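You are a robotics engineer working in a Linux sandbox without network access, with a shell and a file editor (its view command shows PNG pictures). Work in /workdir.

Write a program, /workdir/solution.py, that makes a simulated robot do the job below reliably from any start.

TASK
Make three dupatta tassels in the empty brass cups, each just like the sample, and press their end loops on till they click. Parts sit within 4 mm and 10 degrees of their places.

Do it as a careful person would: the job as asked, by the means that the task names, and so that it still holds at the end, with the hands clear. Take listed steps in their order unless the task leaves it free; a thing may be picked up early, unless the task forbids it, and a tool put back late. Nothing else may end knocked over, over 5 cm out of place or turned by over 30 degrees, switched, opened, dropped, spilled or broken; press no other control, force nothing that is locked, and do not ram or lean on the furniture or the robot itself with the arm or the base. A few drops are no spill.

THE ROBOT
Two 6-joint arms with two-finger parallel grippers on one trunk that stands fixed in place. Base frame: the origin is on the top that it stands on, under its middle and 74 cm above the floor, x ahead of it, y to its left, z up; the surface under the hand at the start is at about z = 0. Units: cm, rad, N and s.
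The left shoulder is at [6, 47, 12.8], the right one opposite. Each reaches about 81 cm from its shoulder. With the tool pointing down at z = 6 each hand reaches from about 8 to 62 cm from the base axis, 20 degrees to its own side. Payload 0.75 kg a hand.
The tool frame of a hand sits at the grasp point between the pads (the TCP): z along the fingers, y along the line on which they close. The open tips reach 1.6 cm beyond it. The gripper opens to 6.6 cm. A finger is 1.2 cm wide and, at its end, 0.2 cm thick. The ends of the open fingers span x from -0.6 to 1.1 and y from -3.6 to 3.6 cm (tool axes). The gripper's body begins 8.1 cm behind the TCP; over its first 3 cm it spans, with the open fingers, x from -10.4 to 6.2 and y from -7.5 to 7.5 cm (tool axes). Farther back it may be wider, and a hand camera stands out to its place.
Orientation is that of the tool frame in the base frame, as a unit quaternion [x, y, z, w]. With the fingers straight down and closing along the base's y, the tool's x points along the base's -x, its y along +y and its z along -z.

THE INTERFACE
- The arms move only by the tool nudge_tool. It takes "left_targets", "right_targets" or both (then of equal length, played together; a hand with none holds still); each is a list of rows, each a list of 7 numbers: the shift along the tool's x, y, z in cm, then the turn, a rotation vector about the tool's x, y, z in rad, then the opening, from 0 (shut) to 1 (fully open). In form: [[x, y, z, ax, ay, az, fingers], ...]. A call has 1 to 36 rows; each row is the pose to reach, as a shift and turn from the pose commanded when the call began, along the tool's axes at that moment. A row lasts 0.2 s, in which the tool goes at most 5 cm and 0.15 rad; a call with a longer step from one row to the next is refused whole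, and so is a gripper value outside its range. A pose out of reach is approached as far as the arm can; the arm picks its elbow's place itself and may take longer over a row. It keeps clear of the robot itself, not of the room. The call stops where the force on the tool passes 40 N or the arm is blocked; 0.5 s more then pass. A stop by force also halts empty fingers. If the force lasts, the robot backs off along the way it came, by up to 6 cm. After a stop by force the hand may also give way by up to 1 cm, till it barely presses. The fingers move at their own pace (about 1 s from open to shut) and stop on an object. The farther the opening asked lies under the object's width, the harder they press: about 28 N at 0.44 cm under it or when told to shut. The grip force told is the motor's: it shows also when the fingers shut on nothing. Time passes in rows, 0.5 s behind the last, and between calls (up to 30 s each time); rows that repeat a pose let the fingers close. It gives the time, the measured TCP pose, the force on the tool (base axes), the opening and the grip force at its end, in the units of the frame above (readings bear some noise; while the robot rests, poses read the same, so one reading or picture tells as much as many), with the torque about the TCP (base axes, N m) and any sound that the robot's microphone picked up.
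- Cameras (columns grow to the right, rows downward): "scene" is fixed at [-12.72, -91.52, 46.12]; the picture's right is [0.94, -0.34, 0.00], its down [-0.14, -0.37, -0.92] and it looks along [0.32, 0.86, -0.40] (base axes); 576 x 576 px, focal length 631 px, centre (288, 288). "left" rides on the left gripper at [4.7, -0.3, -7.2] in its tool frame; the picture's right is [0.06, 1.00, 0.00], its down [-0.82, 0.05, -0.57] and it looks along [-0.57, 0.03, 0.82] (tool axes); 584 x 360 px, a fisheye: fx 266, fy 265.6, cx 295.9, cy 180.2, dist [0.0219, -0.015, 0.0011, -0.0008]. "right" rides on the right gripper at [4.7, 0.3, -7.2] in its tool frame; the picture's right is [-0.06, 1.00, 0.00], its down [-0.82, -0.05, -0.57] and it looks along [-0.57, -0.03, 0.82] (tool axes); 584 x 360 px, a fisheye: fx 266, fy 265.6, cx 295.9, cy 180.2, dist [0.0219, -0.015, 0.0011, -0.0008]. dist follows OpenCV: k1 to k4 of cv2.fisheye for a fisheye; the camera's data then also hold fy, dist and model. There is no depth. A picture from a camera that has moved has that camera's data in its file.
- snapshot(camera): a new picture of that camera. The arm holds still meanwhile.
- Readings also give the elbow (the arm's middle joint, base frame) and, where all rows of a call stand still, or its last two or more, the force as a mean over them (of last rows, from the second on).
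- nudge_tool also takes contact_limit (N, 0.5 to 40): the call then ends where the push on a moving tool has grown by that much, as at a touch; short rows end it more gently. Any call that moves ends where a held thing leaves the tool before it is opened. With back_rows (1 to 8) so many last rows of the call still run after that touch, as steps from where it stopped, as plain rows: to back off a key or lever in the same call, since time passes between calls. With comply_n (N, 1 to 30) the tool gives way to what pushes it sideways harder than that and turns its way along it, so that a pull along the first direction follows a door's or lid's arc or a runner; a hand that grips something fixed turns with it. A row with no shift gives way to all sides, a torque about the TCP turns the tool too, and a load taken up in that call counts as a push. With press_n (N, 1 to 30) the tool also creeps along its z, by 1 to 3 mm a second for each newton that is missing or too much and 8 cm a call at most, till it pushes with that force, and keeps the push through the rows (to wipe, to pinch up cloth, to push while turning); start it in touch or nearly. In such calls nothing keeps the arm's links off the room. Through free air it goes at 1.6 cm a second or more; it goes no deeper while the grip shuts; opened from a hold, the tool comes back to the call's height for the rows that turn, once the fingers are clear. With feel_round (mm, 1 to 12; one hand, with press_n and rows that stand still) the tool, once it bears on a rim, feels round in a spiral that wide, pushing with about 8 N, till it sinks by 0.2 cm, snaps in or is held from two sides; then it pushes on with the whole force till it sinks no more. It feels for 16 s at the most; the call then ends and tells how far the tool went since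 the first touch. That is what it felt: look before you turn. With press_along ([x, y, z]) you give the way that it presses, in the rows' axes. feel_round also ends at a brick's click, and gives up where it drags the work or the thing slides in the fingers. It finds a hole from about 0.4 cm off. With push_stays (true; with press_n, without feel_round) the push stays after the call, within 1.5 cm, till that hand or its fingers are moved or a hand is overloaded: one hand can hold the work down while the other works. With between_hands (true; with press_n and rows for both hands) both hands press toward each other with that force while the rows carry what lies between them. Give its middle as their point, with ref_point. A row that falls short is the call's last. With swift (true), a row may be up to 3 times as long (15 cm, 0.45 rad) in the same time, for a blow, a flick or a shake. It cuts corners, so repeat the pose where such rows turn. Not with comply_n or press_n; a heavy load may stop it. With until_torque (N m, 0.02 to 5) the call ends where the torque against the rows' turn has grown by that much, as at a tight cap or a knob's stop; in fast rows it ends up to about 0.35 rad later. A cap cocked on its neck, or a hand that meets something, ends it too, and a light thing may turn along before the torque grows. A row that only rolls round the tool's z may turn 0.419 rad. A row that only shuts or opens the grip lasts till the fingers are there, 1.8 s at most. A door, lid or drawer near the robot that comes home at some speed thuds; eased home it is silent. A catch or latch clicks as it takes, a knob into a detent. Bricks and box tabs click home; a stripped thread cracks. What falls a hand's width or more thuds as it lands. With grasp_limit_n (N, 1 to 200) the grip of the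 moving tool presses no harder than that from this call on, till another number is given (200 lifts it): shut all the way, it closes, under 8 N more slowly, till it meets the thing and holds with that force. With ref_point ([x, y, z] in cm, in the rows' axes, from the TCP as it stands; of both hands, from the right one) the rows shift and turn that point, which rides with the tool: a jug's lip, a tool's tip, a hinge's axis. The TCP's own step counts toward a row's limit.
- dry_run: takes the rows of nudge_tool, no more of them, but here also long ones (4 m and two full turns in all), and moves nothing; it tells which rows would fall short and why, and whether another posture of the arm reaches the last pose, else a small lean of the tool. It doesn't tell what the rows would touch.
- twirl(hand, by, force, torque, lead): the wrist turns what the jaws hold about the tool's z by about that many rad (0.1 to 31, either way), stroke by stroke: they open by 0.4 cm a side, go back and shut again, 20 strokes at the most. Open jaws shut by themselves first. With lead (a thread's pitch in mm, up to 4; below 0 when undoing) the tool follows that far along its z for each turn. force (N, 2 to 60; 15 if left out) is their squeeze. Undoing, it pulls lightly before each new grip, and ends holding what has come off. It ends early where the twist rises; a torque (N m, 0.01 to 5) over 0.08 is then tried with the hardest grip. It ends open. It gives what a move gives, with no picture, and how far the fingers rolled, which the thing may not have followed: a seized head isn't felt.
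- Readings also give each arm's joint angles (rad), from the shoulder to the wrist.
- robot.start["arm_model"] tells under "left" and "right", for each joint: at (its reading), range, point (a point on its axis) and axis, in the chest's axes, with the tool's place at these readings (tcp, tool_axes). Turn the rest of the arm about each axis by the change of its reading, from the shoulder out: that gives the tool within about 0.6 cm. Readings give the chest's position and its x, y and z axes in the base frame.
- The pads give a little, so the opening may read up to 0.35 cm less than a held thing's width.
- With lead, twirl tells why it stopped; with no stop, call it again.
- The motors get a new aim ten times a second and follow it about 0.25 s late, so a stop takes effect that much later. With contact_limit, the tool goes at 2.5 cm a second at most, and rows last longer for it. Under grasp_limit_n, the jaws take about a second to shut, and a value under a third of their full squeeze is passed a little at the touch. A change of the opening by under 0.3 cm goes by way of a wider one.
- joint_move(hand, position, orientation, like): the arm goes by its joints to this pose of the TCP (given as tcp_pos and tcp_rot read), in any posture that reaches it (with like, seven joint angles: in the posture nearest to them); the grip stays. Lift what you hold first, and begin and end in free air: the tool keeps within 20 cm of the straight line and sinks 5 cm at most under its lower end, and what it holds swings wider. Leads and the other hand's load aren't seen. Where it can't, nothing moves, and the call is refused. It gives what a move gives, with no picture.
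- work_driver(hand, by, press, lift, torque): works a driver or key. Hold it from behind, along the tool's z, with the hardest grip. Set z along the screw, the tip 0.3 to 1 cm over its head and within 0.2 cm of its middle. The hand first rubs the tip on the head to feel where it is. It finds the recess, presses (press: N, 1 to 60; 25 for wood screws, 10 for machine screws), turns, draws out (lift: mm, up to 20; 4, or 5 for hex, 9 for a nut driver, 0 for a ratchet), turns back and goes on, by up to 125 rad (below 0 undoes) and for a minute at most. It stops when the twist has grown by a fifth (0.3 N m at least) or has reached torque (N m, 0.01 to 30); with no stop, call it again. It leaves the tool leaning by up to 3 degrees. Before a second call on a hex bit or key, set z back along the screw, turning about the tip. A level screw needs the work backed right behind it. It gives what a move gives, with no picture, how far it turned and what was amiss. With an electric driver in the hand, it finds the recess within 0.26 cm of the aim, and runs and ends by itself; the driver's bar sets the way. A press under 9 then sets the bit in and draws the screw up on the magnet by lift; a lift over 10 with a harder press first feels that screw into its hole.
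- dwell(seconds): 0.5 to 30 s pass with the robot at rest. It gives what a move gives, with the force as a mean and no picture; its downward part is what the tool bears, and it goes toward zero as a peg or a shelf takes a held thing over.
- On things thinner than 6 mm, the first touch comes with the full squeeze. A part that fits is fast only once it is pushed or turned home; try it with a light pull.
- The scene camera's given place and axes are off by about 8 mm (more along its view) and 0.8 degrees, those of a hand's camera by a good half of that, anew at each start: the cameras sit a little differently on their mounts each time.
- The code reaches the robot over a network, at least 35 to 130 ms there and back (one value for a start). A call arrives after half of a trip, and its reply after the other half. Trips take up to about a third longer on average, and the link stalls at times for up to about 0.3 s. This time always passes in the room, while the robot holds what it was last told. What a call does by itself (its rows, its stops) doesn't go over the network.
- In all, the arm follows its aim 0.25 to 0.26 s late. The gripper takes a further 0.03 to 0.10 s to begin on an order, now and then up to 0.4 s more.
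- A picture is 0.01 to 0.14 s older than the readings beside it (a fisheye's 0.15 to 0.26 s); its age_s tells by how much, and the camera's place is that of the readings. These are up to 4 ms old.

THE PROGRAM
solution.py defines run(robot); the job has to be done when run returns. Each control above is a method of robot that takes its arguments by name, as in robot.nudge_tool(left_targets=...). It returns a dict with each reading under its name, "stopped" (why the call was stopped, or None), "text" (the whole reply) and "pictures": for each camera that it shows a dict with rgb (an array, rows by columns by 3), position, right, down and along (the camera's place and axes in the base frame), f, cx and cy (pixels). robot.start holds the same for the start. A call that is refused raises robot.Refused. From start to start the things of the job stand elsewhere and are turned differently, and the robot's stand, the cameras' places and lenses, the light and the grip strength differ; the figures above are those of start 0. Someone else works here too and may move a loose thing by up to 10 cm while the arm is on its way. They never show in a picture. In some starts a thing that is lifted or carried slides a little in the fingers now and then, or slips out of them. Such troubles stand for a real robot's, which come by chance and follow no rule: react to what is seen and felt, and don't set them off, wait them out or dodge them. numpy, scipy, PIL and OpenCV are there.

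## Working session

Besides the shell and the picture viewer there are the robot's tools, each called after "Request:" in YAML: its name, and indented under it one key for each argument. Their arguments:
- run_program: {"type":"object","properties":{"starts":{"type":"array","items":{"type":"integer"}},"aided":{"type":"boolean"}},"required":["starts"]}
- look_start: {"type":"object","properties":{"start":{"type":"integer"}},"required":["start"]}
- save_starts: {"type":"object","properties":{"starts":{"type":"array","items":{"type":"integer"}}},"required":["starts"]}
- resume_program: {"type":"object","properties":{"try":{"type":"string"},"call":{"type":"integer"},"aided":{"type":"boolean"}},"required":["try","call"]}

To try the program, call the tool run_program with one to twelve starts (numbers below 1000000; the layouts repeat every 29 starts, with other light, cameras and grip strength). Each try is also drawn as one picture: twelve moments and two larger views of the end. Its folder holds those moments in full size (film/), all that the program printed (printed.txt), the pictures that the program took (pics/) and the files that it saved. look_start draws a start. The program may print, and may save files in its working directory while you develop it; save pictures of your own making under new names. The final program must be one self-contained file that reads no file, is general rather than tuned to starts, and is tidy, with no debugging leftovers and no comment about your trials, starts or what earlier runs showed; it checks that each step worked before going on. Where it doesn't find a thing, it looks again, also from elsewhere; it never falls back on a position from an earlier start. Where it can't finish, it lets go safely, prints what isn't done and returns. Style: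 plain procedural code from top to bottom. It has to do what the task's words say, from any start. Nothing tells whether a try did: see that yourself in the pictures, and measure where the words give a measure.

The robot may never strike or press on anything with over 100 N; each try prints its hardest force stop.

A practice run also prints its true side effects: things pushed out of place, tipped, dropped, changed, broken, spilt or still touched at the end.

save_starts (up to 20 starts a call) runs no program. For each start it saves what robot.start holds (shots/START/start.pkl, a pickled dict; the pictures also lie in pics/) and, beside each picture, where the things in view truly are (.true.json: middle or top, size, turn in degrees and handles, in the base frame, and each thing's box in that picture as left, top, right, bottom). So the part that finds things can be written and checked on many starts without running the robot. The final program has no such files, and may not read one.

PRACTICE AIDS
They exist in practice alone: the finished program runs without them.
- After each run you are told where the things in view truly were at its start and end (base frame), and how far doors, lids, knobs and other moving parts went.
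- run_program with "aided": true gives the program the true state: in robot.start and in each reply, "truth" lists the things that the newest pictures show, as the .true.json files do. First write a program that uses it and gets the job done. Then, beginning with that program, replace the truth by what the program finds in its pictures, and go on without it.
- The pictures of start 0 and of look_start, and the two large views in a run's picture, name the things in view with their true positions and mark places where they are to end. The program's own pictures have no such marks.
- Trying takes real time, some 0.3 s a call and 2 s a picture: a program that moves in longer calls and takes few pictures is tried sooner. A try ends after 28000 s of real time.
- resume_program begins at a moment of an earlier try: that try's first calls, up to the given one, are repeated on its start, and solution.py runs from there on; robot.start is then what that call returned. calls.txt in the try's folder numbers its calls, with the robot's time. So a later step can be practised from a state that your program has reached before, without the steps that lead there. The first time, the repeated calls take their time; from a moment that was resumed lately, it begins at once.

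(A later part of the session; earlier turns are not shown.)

View /workdir/runs/017_start3/film.png

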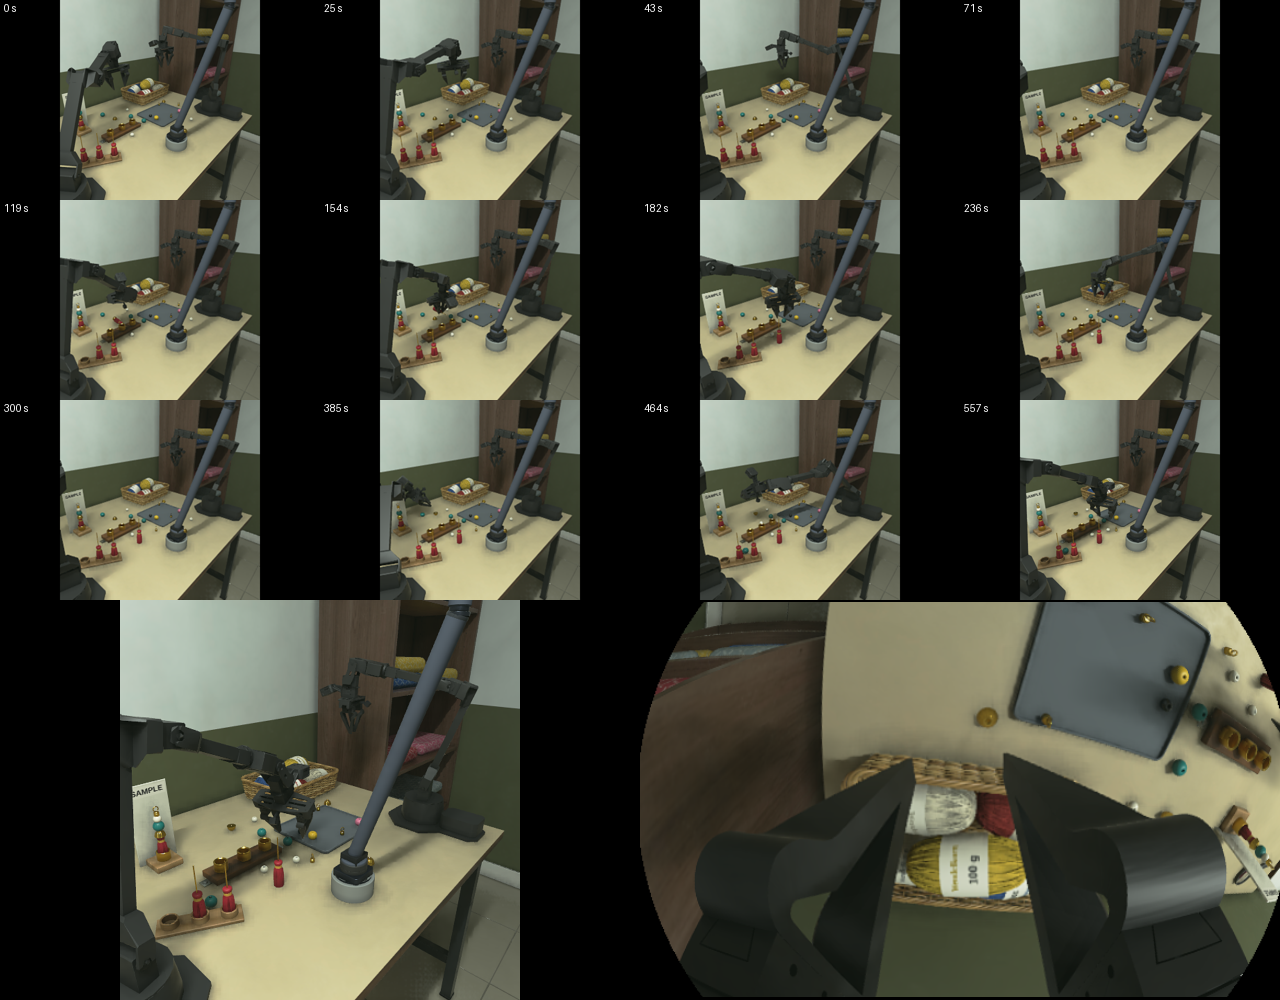

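```bash
cd /workdir; ls; wc -l src/*.py dev/*.py; cat build.sh; cat src/a_head.py src/b_arm.py
```

```text
build.sh
dev
pics
runs
shots
solution.py
src
start0
tmp
   168 src/a_head.py
   230 src/b_arm.py
   483 src/c_vision.py
   221 src/d_map.py
   185 src/e_plan.py
    53 src/f_survey.py
   298 src/g_hands.py
   118 src/h_job.py
   275 src/i_mend.py
    36 dev/base.py
    40 dev/core.py
    23 dev/e1.py
    24 dev/e2.py
    28 dev/e3.py
    22 dev/e4.py
    47 dev/e5.py
    27 dev/e6.py
    24 dev/kin.py
    47 dev/m1.py
     9 dev/m2.py
    18 dev/m3.py
    53 dev/wrap.py
  2429 total
#!/bin/bash
# build.sh [dev main]: with a dev main the program logs; without it is the final file
cd /workdir
if [ -z "$1" ]; then cat src/[a-z]_*.py > solution.py; else cat src/[a-y]_*.py dev/wrap.py $1 > solution.py; fi
python3 -c "import ast;ast.parse(open('solution.py').read())" && wc -l solution.py
"""Make three tassels like the sample: tassel, bell cap, large bead, pearl bead, end loop.

The hand cameras first survey the table. The same pictures calibrate both arms, so that all later
poses are true ones and not merely what the motors read. Every part is then picked, carried and
set on under the eye of the cameras. Lengths are in cm, angles in rad.
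"""
import cv2
import numpy as np
from scipy import ndimage, sparse
from scipy.optimize import linear_sum_assignment
from scipy.sparse.linalg import splu
from scipy.spatial.transform import Rotation

HANDS = ("left", "right")
INWARD = {"left": -1, "right": 1}
JOINTS = [0, 1, 3, 4, 5, 6]
UP = np.array([0.0, 0.0, 1.0])
FULL_OPENING = 6.6
TRAY_FLOOR = 0.4
TABLE = np.array([[-8, -60], [66, 56]])
CELLS = 4
BLOCK_TOP, CUP_FLOOR, CUP_RIM, CUP_SPACING = 1.6, 1.8, 4.0, 7.0
RACK_FLOOR, RACK_SPACING = 0.8, 5.8
PIN_TIP = 12.9
LAYERS = ("tassel", "cap", "bead", "pearl", "loop")
SEAT = {"tassel": CUP_FLOOR, "cap": 8.4, "bead": 10.0, "pearl": 12.3, "loop": 14.05}
TALL = {"tassel": PIN_TIP, "cap": 1.6, "bead": 2.3, "spare": 2.3, "pearl": 1.6, "loop": 2.6, "cup": 2.2}

# Where a part is held and where the fingertips end, both above its foot, and its width there.
HOLD = {"tassel": (5.9, 4.9, 1.95), "cap": (0.4, 0.13, 2.5), "bead": (1.15, 0.3, 2.6), "pearl": (0.8, 0.2, 1.9),
        "loop": (0.65, 0.18, 1.25)}

# Spread of an arm's errors: base shift and lean, joint zeros, shift and turn of the hand.
ERROR_SPREAD = np.r_[0.8, 0.3, 0.3, np.radians([0.3, 0.3, 1.0, 0.5, 0.5, 2.7, 2.2, 2.7]),
                     0.1, 0.1, 0.1, np.radians([0.35, 0.35, 0.35])]
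JOINT_NOISE = np.array([0.7, 0.7, 0.7, 1.0, 1.0, 1.2]) * 1e-3
STIFFNESS = np.array([43, 265, 227, 10, 37, 10]) * 100.0

# A joint trails its aim by its sag and its friction. Both grow with the lever of the weight that it
# carries, which is shared out among elbow, wrist and tool.
CARRIED = np.array([[0, 0, 0], [0.3, 0.35, 0.35], [0, 0.35, 0.35], [0, 0, 0.35], [0, 0, 0.35], [0, 0, 0]])
SAG = np.array([0, 0.58, 0.29, 1.2, 0.65, 0]) * 1e-3
STICK = np.array([2.3, 8, 3, 2, 3.5, 2.5]) * 1e-3
DRAG = np.array([0, 0.28, 0.19, 0, 0, 0]) * 1e-3

# Outline of a fingertip in the tool frame; y counts outward from the finger's pad.
FINGERTIP = np.array([[1.244, 1.107, -0.4], [0.924, 0.007, 1.61], [-0.103, -0.007, 1.56], [-1.007, 0.246, -0.9]])

# Balls (x, y, z, radius) that cover a finger, and the rest of the hand with its cameras.
FINGER_BALLS = np.array([[0.6, 0.0, 1.35, 0.3], [0.1, 0.0, 1.3, 0.3], [0.3, 0.15, 0.5, 0.7], [0.2, 0.5, -0.7, 1.1],
                         [0.1, 1.1, -2.4, 1.5], [0.1, 2.0, -5.2, 2.1]])
HAND_BALLS = np.array([[0, y, -9.0, 2.2] for y in (-5, -2.5, 0, 2.5, 5)]
                      + [[4.7, 0, -7.4, 1.5], [-8.2, 0, -10.8, 2.7], [-4.5, 0, -11.8, 2.4]]
                      + [[0, 0, z, 3.5] for z in (-13, -17, -20)])

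# Upright cylinders (x, y, radius, top): the robot's trunk and bases; the sample with its stand and card.
TRUNK = [[0, 0, 5.8, 12], [-3, 0, 4.5, 60], [6, 47, 10.5, 8], [6, -47, 10.5, 8]]
SAMPLE = [[0.5, 0, 2.0, 17], [0, 0, 4.3, 1.7], [3.8, -2.8, 1.8, 23], [3.8, 0, 1.8, 23], [3.8, 2.8, 1.8, 23]]

# Poses about an arm's base: azimuth, radius, height, swivel, tilt.
HOME = (15, 26, 28, 0, 0)
LOOKOUTS = {
    "right": [(12, 21, 24, 0, -30), (-8, 23, 25, 0, -20), (5, 36, 27, 0, -10), (30, 46, 27, 0, 0), (35, 34, 27, 0, -10),
              (45, 21, 24, 0, -28), (88, 22, 25, 0, -25), (70, 38, 27, 0, -10), (58, 46, 27, 0, 0),
              (60, 50, 26, -35, 25), (50, 44, 22, 35, 25), (45, 30, 18, -35, 20), (45, 30, 18, 35, 20)],
    "left": [HOME, (30, 40, 28, 0, -10), (25, 23, 28, 0, -20), (55, 22, 28, 0, -28), (88, 22, 28, 0, -25),
             (70, 36, 28, 0, -10), (55, 45, 28, 0, 0), (65, 52, 26, -35, 25), (62, 52, 26, 35, 25), (62, 54, 22, 0, 25)],
}
TILTS = np.radians([2, 10, 18, 26, 34, 42])
# The tilt and swivel that the hand likes best, and those it tries after a setback.
HABITS = ((0.3, 0.0), (0.3, 0.0), (0.5, 0.55), (0.15, -0.55))
STEEP_TILTS = np.radians([-40, -28, -15, 0, 15, 30, 43, 54])
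SWIVELS = np.radians([0, 15, -15, 30, -30, 45, -45, 60, -60, 75, -75, 90, -90, 110, -110])


def ball(radius, height):
    """Profile of a bead with flat ends, as (radius, height) pairs."""
    angle = np.linspace(-1, 1, 13) * np.arcsin(height / 2 / radius)
    return np.c_[radius * np.cos(angle), height / 2 + radius * np.sin(angle)]


# Profiles of the things, all of which are round about an upright axis.
SHAPE = {
    "bead": ball(1.315, 2.3),
    "spare": ball(1.315, 2.3),
    "pearl": ball(0.96, 1.6),
    "cap": np.array([[1.31, 0], [1.28, 0.3], [1.19, 0.6], [1.05, 0.9], [0.85, 1.2], [0.69, 1.42], [0.52, 1.6]]),
    "loop": np.array([[0.62, 0], [0.62, 1.0], [0.42, 1.3]]),
    "cup": np.array([[1.72, 0], [1.72, 2.2]]),
    "tassel": np.array([[1.25, 0], [1.26, 2.0], [1.16, 3.5], [1.0, 5.9], [0.9, 6.25], [0.62, 6.5]]),
}

# Heights at which the true outline is not that of the profile: the loop's ring, the tassel's neck.
UNSEEN = {"loop": (1.0, 99), "tassel": (4.0, 5.7)}
RING_HEIGHT, RING_RADIUS = 1.85, 0.6

# Weights on red, green and blue, each relative to the table's, that make a thing stand out.
GOLD = (0.0, 1.0, -1.0)
TINT = {"bead": (-1.0, 1.0, 0.0), "cap": GOLD, "loop": GOLD, "spare": GOLD, "tassel": (1.0, -1.0, 0.0)}

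# Besides upright, the leans in degrees at which a part can come to rest. Beads rest any way round.
RESTS = {"tassel": (94,), "cap": (126, 180), "loop": (92,)}

# The least turn of a part in the fingers that the camera shows for certain.
SURE_TURN = {"tassel": 0.035, "cap": 0.12, "bead": 0.1, "pearl": 0.1, "loop": 0.2}

# With the elbow straighter than this the arm strays from its path, unless the elbow moves slowly.
STRETCHED = 0.65

ARM = {}
VIEWS = []
MARKS = []
STACKS = []
WORLD = {}


class Trouble(Exception):
    """A step did not work."""


# ---------------------------------------------------------------- geometry

def unit(v):
    return v / np.linalg.norm(v, axis=-1, keepdims=True)


def length(v):
    return np.linalg.norm(v, axis=-1)


def turn(vector):
    return cv2.Rodrigues(np.asarray(vector, float))[0]


def turn_of(matrix):
    return Rotation.from_matrix(matrix).as_rotvec()


def swing(a, b, most=np.pi):
    """The least turn that brings one direction onto another, or as near as `most` allows."""
    normal = np.cross(a, b) + [1e-9, 0, 0]
    return turn(unit(normal) * min(np.arctan2(length(normal), a @ b), most))


def directions(middle, spread, step):
    """Directions all over a cone, about `step` apart."""
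    drop = np.arange(0, 1 - np.cos(spread) + 1e-9, step ** 2 / 2 / np.pi)
    radius, angle = np.sqrt(drop * (2 - drop)), 2.39996 * np.arange(len(drop))
    return np.c_[radius * np.cos(angle), radius * np.sin(angle), 1 - drop] @ swing(UP, middle).T


def axes_of(*columns):
    return Rotation.from_matrix(np.array(columns, float).T).as_matrix()


def wrap(angle):
    return (angle + np.pi) % (2 * np.pi) - np.pi


def level(heading):
    return np.array([np.cos(heading), np.sin(heading), 0.0])


def attitude(heading, tilt):
    """Tool axes with the fingers leaning from straight down toward the heading."""
    return turn(UP * heading) @ turn([0, np.pi - tilt, 0])


# ---------------------------------------------------------------- arms

def load_arm(hand, start):
    model, picture = start["arm_model"][hand], start["pictures"][hand]
    chest = UP * start["chest position"][2]
    position = np.array(start[hand + "_tcp_pos"], float)
    axes = Rotation.from_quat(start[hand + "_tcp_rot"]).as_matrix()
    ARM[hand] = {
        "axis": unit(np.array(model["axis"], float)[JOINTS]), "point": np.array(model["point"])[JOINTS] + chest,
        "at": np.array(model["at"])[JOINTS], "range": np.array(model["range"])[JOINTS],
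        "tcp": np.array(model["tcp"]) + chest, "axes": axes_of(*model["tool_axes"]),
        "errors": np.zeros(len(ERROR_SPREAD)), "order": (position, axes), "grip": 1.0,
        "way": np.ones(6), "wander": np.zeros(6), "load": None, "heard": "",
        "lens": {key: picture[key] for key in ("f", "fy", "cx", "cy", "dist")},
        "mount": (axes.T @ (picture["position"] - position),
                  axes.T @ axes_of(picture["right"], picture["down"], picture["along"])),
    }
    points = np.vstack([ARM[hand]["point"][[1, 2, 4]], ARM[hand]["tcp"]])
    ARM[hand]["links"] = length(np.diff(points, axis=0))
    take_reading(hand, start)
    ARM[hand]["aim"] = ARM[hand]["q"]


def chain(hand, q, true=True):
    """Tool position and axes, and each joint's axis and place: as they truly are, or as read."""
    arm = ARM[hand]
    errors = arm["errors"] * true
    axes = turn([errors[3], errors[4], 0])
    shift = arm["point"][0] - axes @ arm["point"][0] + errors[:3]
    joint_axes, joint_points = [], []
    for axis, point, angle in zip(arm["axis"], arm["point"], q - arm["at"] + errors[5:11]):
        joint_axes.append(axes @ axis)
        joint_points.append(axes @ point + shift)
        axes = axes @ turn(axis * angle)
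        shift = joint_points[-1] - axes @ point
    tool = axes @ arm["axes"]
    position = axes @ arm["tcp"] + shift + tool @ errors[11:14]
    return position, tool @ turn(errors[14:]), np.array(joint_axes), np.array(joint_points)


def take_reading(hand, reply):
    """Note the joint angles, made finer by the tool's position, which has more digits."""
    arm = ARM[hand]
    q = np.array(reply[hand + "_joint angles"], float)[JOINTS]
    position, _, axes, points = chain(hand, q, true=False)
    rates = np.cross(axes, position - points).T
    miss = np.array(reply[hand + "_tcp_pos"]) - position
    arm["q"] = q + rates.T @ np.linalg.solve(rates @ rates.T + 400 * np.eye(3), miss)
    arm["width"] = reply[hand + "_grip_width"]
    arm["heard"] += str(reply.get("heard", ""))


def pose(hand):
    return chain(hand, ARM[hand]["q"])[:2]


def tool_point(hand, point):
    position, axes = pose(hand)
    return position + axes @ point


def bearing(hand, position):
    """Direction and distance of a place from the arm's base."""
    offset = position[:2] - ARM[hand]["point"][0, :2]
    return np.arctan2(offset[1], offset[0]), length(offset)


def solve(hand, position, axes, q=None):
    """Joint angles that truly reach a pose, or None."""
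    arm = ARM[hand]
    wrist = position - arm["links"][2] * axes[:, 2]
    if length(wrist - arm["point"][1]) > arm["links"][:2].sum() + 1:
        return None
    if q is None:
        direction = bearing(hand, wrist)[0]
        roll = wrap(direction - np.arctan2(-axes[0, 1], axes[1, 1]))
        q = np.array([direction * INWARD[hand], 0.0, 1.8, 0.0, 0.9, roll * INWARD[hand]])
    for _ in range(25):
        here, tool, joint_axes, points = chain(hand, q)
        miss = np.r_[position - here, 20 * cv2.Rodrigues(axes @ tool.T)[0].ravel()]
        if abs(miss).max() < 2e-3:
            inside = (q > arm["range"][:, 0] + 0.06).all() and (q < arm["range"][:, 1] - 0.06).all()
            return q if inside and q[2] > 0.33 and q[4] > 0.15 else None
        rates = np.vstack([np.cross(joint_axes, here - points).T, 20 * joint_axes.T])
        step = np.linalg.solve(rates.T @ rates + 0.02 * np.eye(6), rates.T @ miss)
        q = q + step * min(1, 0.4 / abs(step).max())
    return None


def lag(hand, q, way):
    """How far each joint's aim has to lead it, for it to move that way."""
    position, _, axes, points = chain(hand, q)
    levers = np.cross(axes[:, None], np.array([points[2], points[4], position]) - points[:, None]) @ -UP
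    lever = (levers * CARRIED).sum(1)
    return way * (STICK + DRAG * abs(lever)) - SAG * lever


def drive(hand, goals, settle=2, **options):
    """Run through joint goals, one a row. What a short move shows of the lag is used for the next."""
    arm = ARM[hand]
    before = last = arm["q"]
    aim, aims = arm["aim"], []
    for goal in goals:
        moving = abs(goal - last) > 5e-4
        arm["way"] = np.where(moving, np.sign(goal - last), arm["way"])
        wander = arm["wander"] * np.exp(-abs(goal - before).max() / 0.3)
        aim = np.where(moving, goal + lag(hand, goal, arm["way"]) + wander, aim)
        last = np.where(moving, goal, last)
        aims.append(aim)
    reply = send(hand, aims + [aim] * settle, **options)
    wander = np.clip(arm["aim"] - arm["q"] - lag(hand, arm["q"], arm["way"]), -0.018, 0.018)
    arm["wander"] = np.where(last != before, wander, arm["wander"])
    return reply


def send(hand, aims, **options):
    """Command joint aims as rows of tool poses."""
    arm = ARM[hand]
    poses, waiting = [(arm["aim"], *arm["order"])], aims[::-1]
    while waiting:
        position, axes = chain(hand, waiting[-1], true=False)[:2]
        elbows = [waiting[-1][2], poses[-1][0][2]]
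        hasty = min(elbows) < STRETCHED - 0.03 and np.ptp(elbows) > 0.025
        if hasty or length(position - poses[-1][1]) > 4.9 or length(turn_of(axes @ poses[-1][2].T)) > 0.147:
            waiting.append((waiting[-1] + poses[-1][0]) / 2)
        else:
            poses.append((waiting.pop(), position, axes))
    for first in range(1, len(poses), 36):
        batch = poses[first:first + 36]
        origin, axes = arm["order"]
        rows = [np.r_[axes.T @ (p - origin), turn_of(axes.T @ r), arm["grip"]].tolist() for _, p, r in batch]
        reply = WORLD["robot"].nudge_tool(**{hand + "_targets": rows}, **options)
        take_reading(hand, reply)
        arm["aim"], arm["order"] = batch[-1][0], batch[-1][1:]
        if reply["stopped"]:
            arm["aim"], arm["order"] = arm["q"], chain(hand, arm["q"], true=False)[:2]
            raise Trouble(f"the {hand} hand was stopped: {reply['stopped']}")
    return reply


def eased(count):
    t = np.linspace(0, 1, count + 1)[1:]
    return 0.4 * t + 0.6 * t * t * (3 - 2 * t)


def slide(hand, position, axes, pace=1.2, **options):
    """Move the tool along a straight line, `pace` cm a row."""
    here, tool = pose(hand)
    twist, goals = turn_of(axes @ tool.T), [ARM[hand]["q"]]
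    for t in eased(int(max(length(position - here) / pace, length(twist) / 0.08)) + 1):
        goals.append(solve(hand, here + t * (position - here), turn(t * twist) @ tool, goals[-1]))
        if goals[-1] is None:
            raise Trouble(f"the {hand} hand cannot reach {np.round(position, 1)}")
    return drive(hand, goals[1:], **options)


def joint_path(hand, stops, pace):
    """Joint goals from stop to stop, about `pace` cm a row."""
    poses = [chain(hand, q)[:2] for q in stops]
    spans = [max(length(b[0] - a[0]), 30 * length(turn_of(b[1] @ a[1].T)), 25 * abs(qb - qa).max(), 1e-3)
             for a, b, qa, qb in zip(poses, poses[1:], stops, stops[1:])]
    run = np.r_[0, np.cumsum(spans)]
    spots = eased(int(1.25 * run[-1] / pace) + 1) * run[-1]
    return np.stack([np.interp(spots, run, column) for column in np.transpose(stops)], -1)


def creep(hand, point, place, axes):
    """One short step that brings a point of the tool toward a place.

    Shoulder and elbow have much play, so they are not turned back: the wrist makes up for them."""
    arm = ARM[hand]
    position, tool, joint_axes, points = chain(hand, arm["q"])
    here = position + tool @ point
    miss = np.r_[place - here, 3 * turn_of(axes @ tool.T)]
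    rates = np.vstack([np.cross(joint_axes, here - points).T, 3 * joint_axes.T])
    ease = np.array([1.0, 1.0, 1.5, 4.0, 4.0, 4.0])
    for _ in range(2):
        eased_rates = rates * ease
        step = ease * np.linalg.solve(eased_rates.T @ eased_rates + 10 * np.eye(6), eased_rates.T @ miss)
        ease[1:3] *= np.where((step * arm["way"] < 0) & (abs(step) < 0.004), 0.02, 1)[1:3]
    return drive(hand, [arm["q"] + step], settle=1)


def sink(hand, point, place, axes, step=0.3, within=0.08):
    """Lower a point of the tool to a place in short steps. Gives False if something holds it up."""
    owed = 0.0
    for _ in range(40):
        here = tool_point(hand, point)
        drop = min(here[2] - place[2], step)
        if drop < within:
            return True
        creep(hand, point, np.r_[place[:2], here[2] - drop], axes)
        owed = max(0.8 * owed + drop - (here - tool_point(hand, point))[2], 0)
        note("   sink", tool_point(hand, point) - place, round(owed, 2))
        if owed > 0.45:
            break
    return False


def centre(hand, point, place, axes, within=0.06):
    """Take out what is left of a point's sideways error."""
    for _ in range(4):
        here = tool_point(hand, point)
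        if length((here - place)[:2]) < within:
            return
        creep(hand, point, np.r_[place[:2], here[2] - 0.03], axes)
        note("   centre", tool_point(hand, point) - place)


def grip(hand, width, rows=1):
    """Set the opening in cm; 0 shuts the fingers with their full force."""
    ARM[hand]["grip"] = float(np.clip(width / FULL_OPENING, 0, 1))
    return send(hand, [ARM[hand]["aim"]] * rows)


def renew_order(hand):
    """Order the arm's pose outright, so that the pose from which rows count is known."""
    arm = ARM[hand]
    position, axes = arm["order"]
    take_reading(hand, WORLD["robot"].joint_move(
        hand=hand, position=position.tolist(), orientation=Rotation.from_matrix(axes).as_quat().tolist(),
        like=np.insert(arm["q"], 2, 0).tolist()))


def post(hand, azimuth, radius, height, swivel=0, tilt=0):
    """A pose given about the arm's base, with angles in degrees counted toward the other arm."""
    position = ARM[hand]["point"][0] * [1, 1, 0] + radius * level(INWARD[hand] * np.radians(azimuth)) + UP * height
    return position, attitude(INWARD[hand] * np.radians(azimuth + swivel), np.radians(tilt))
```

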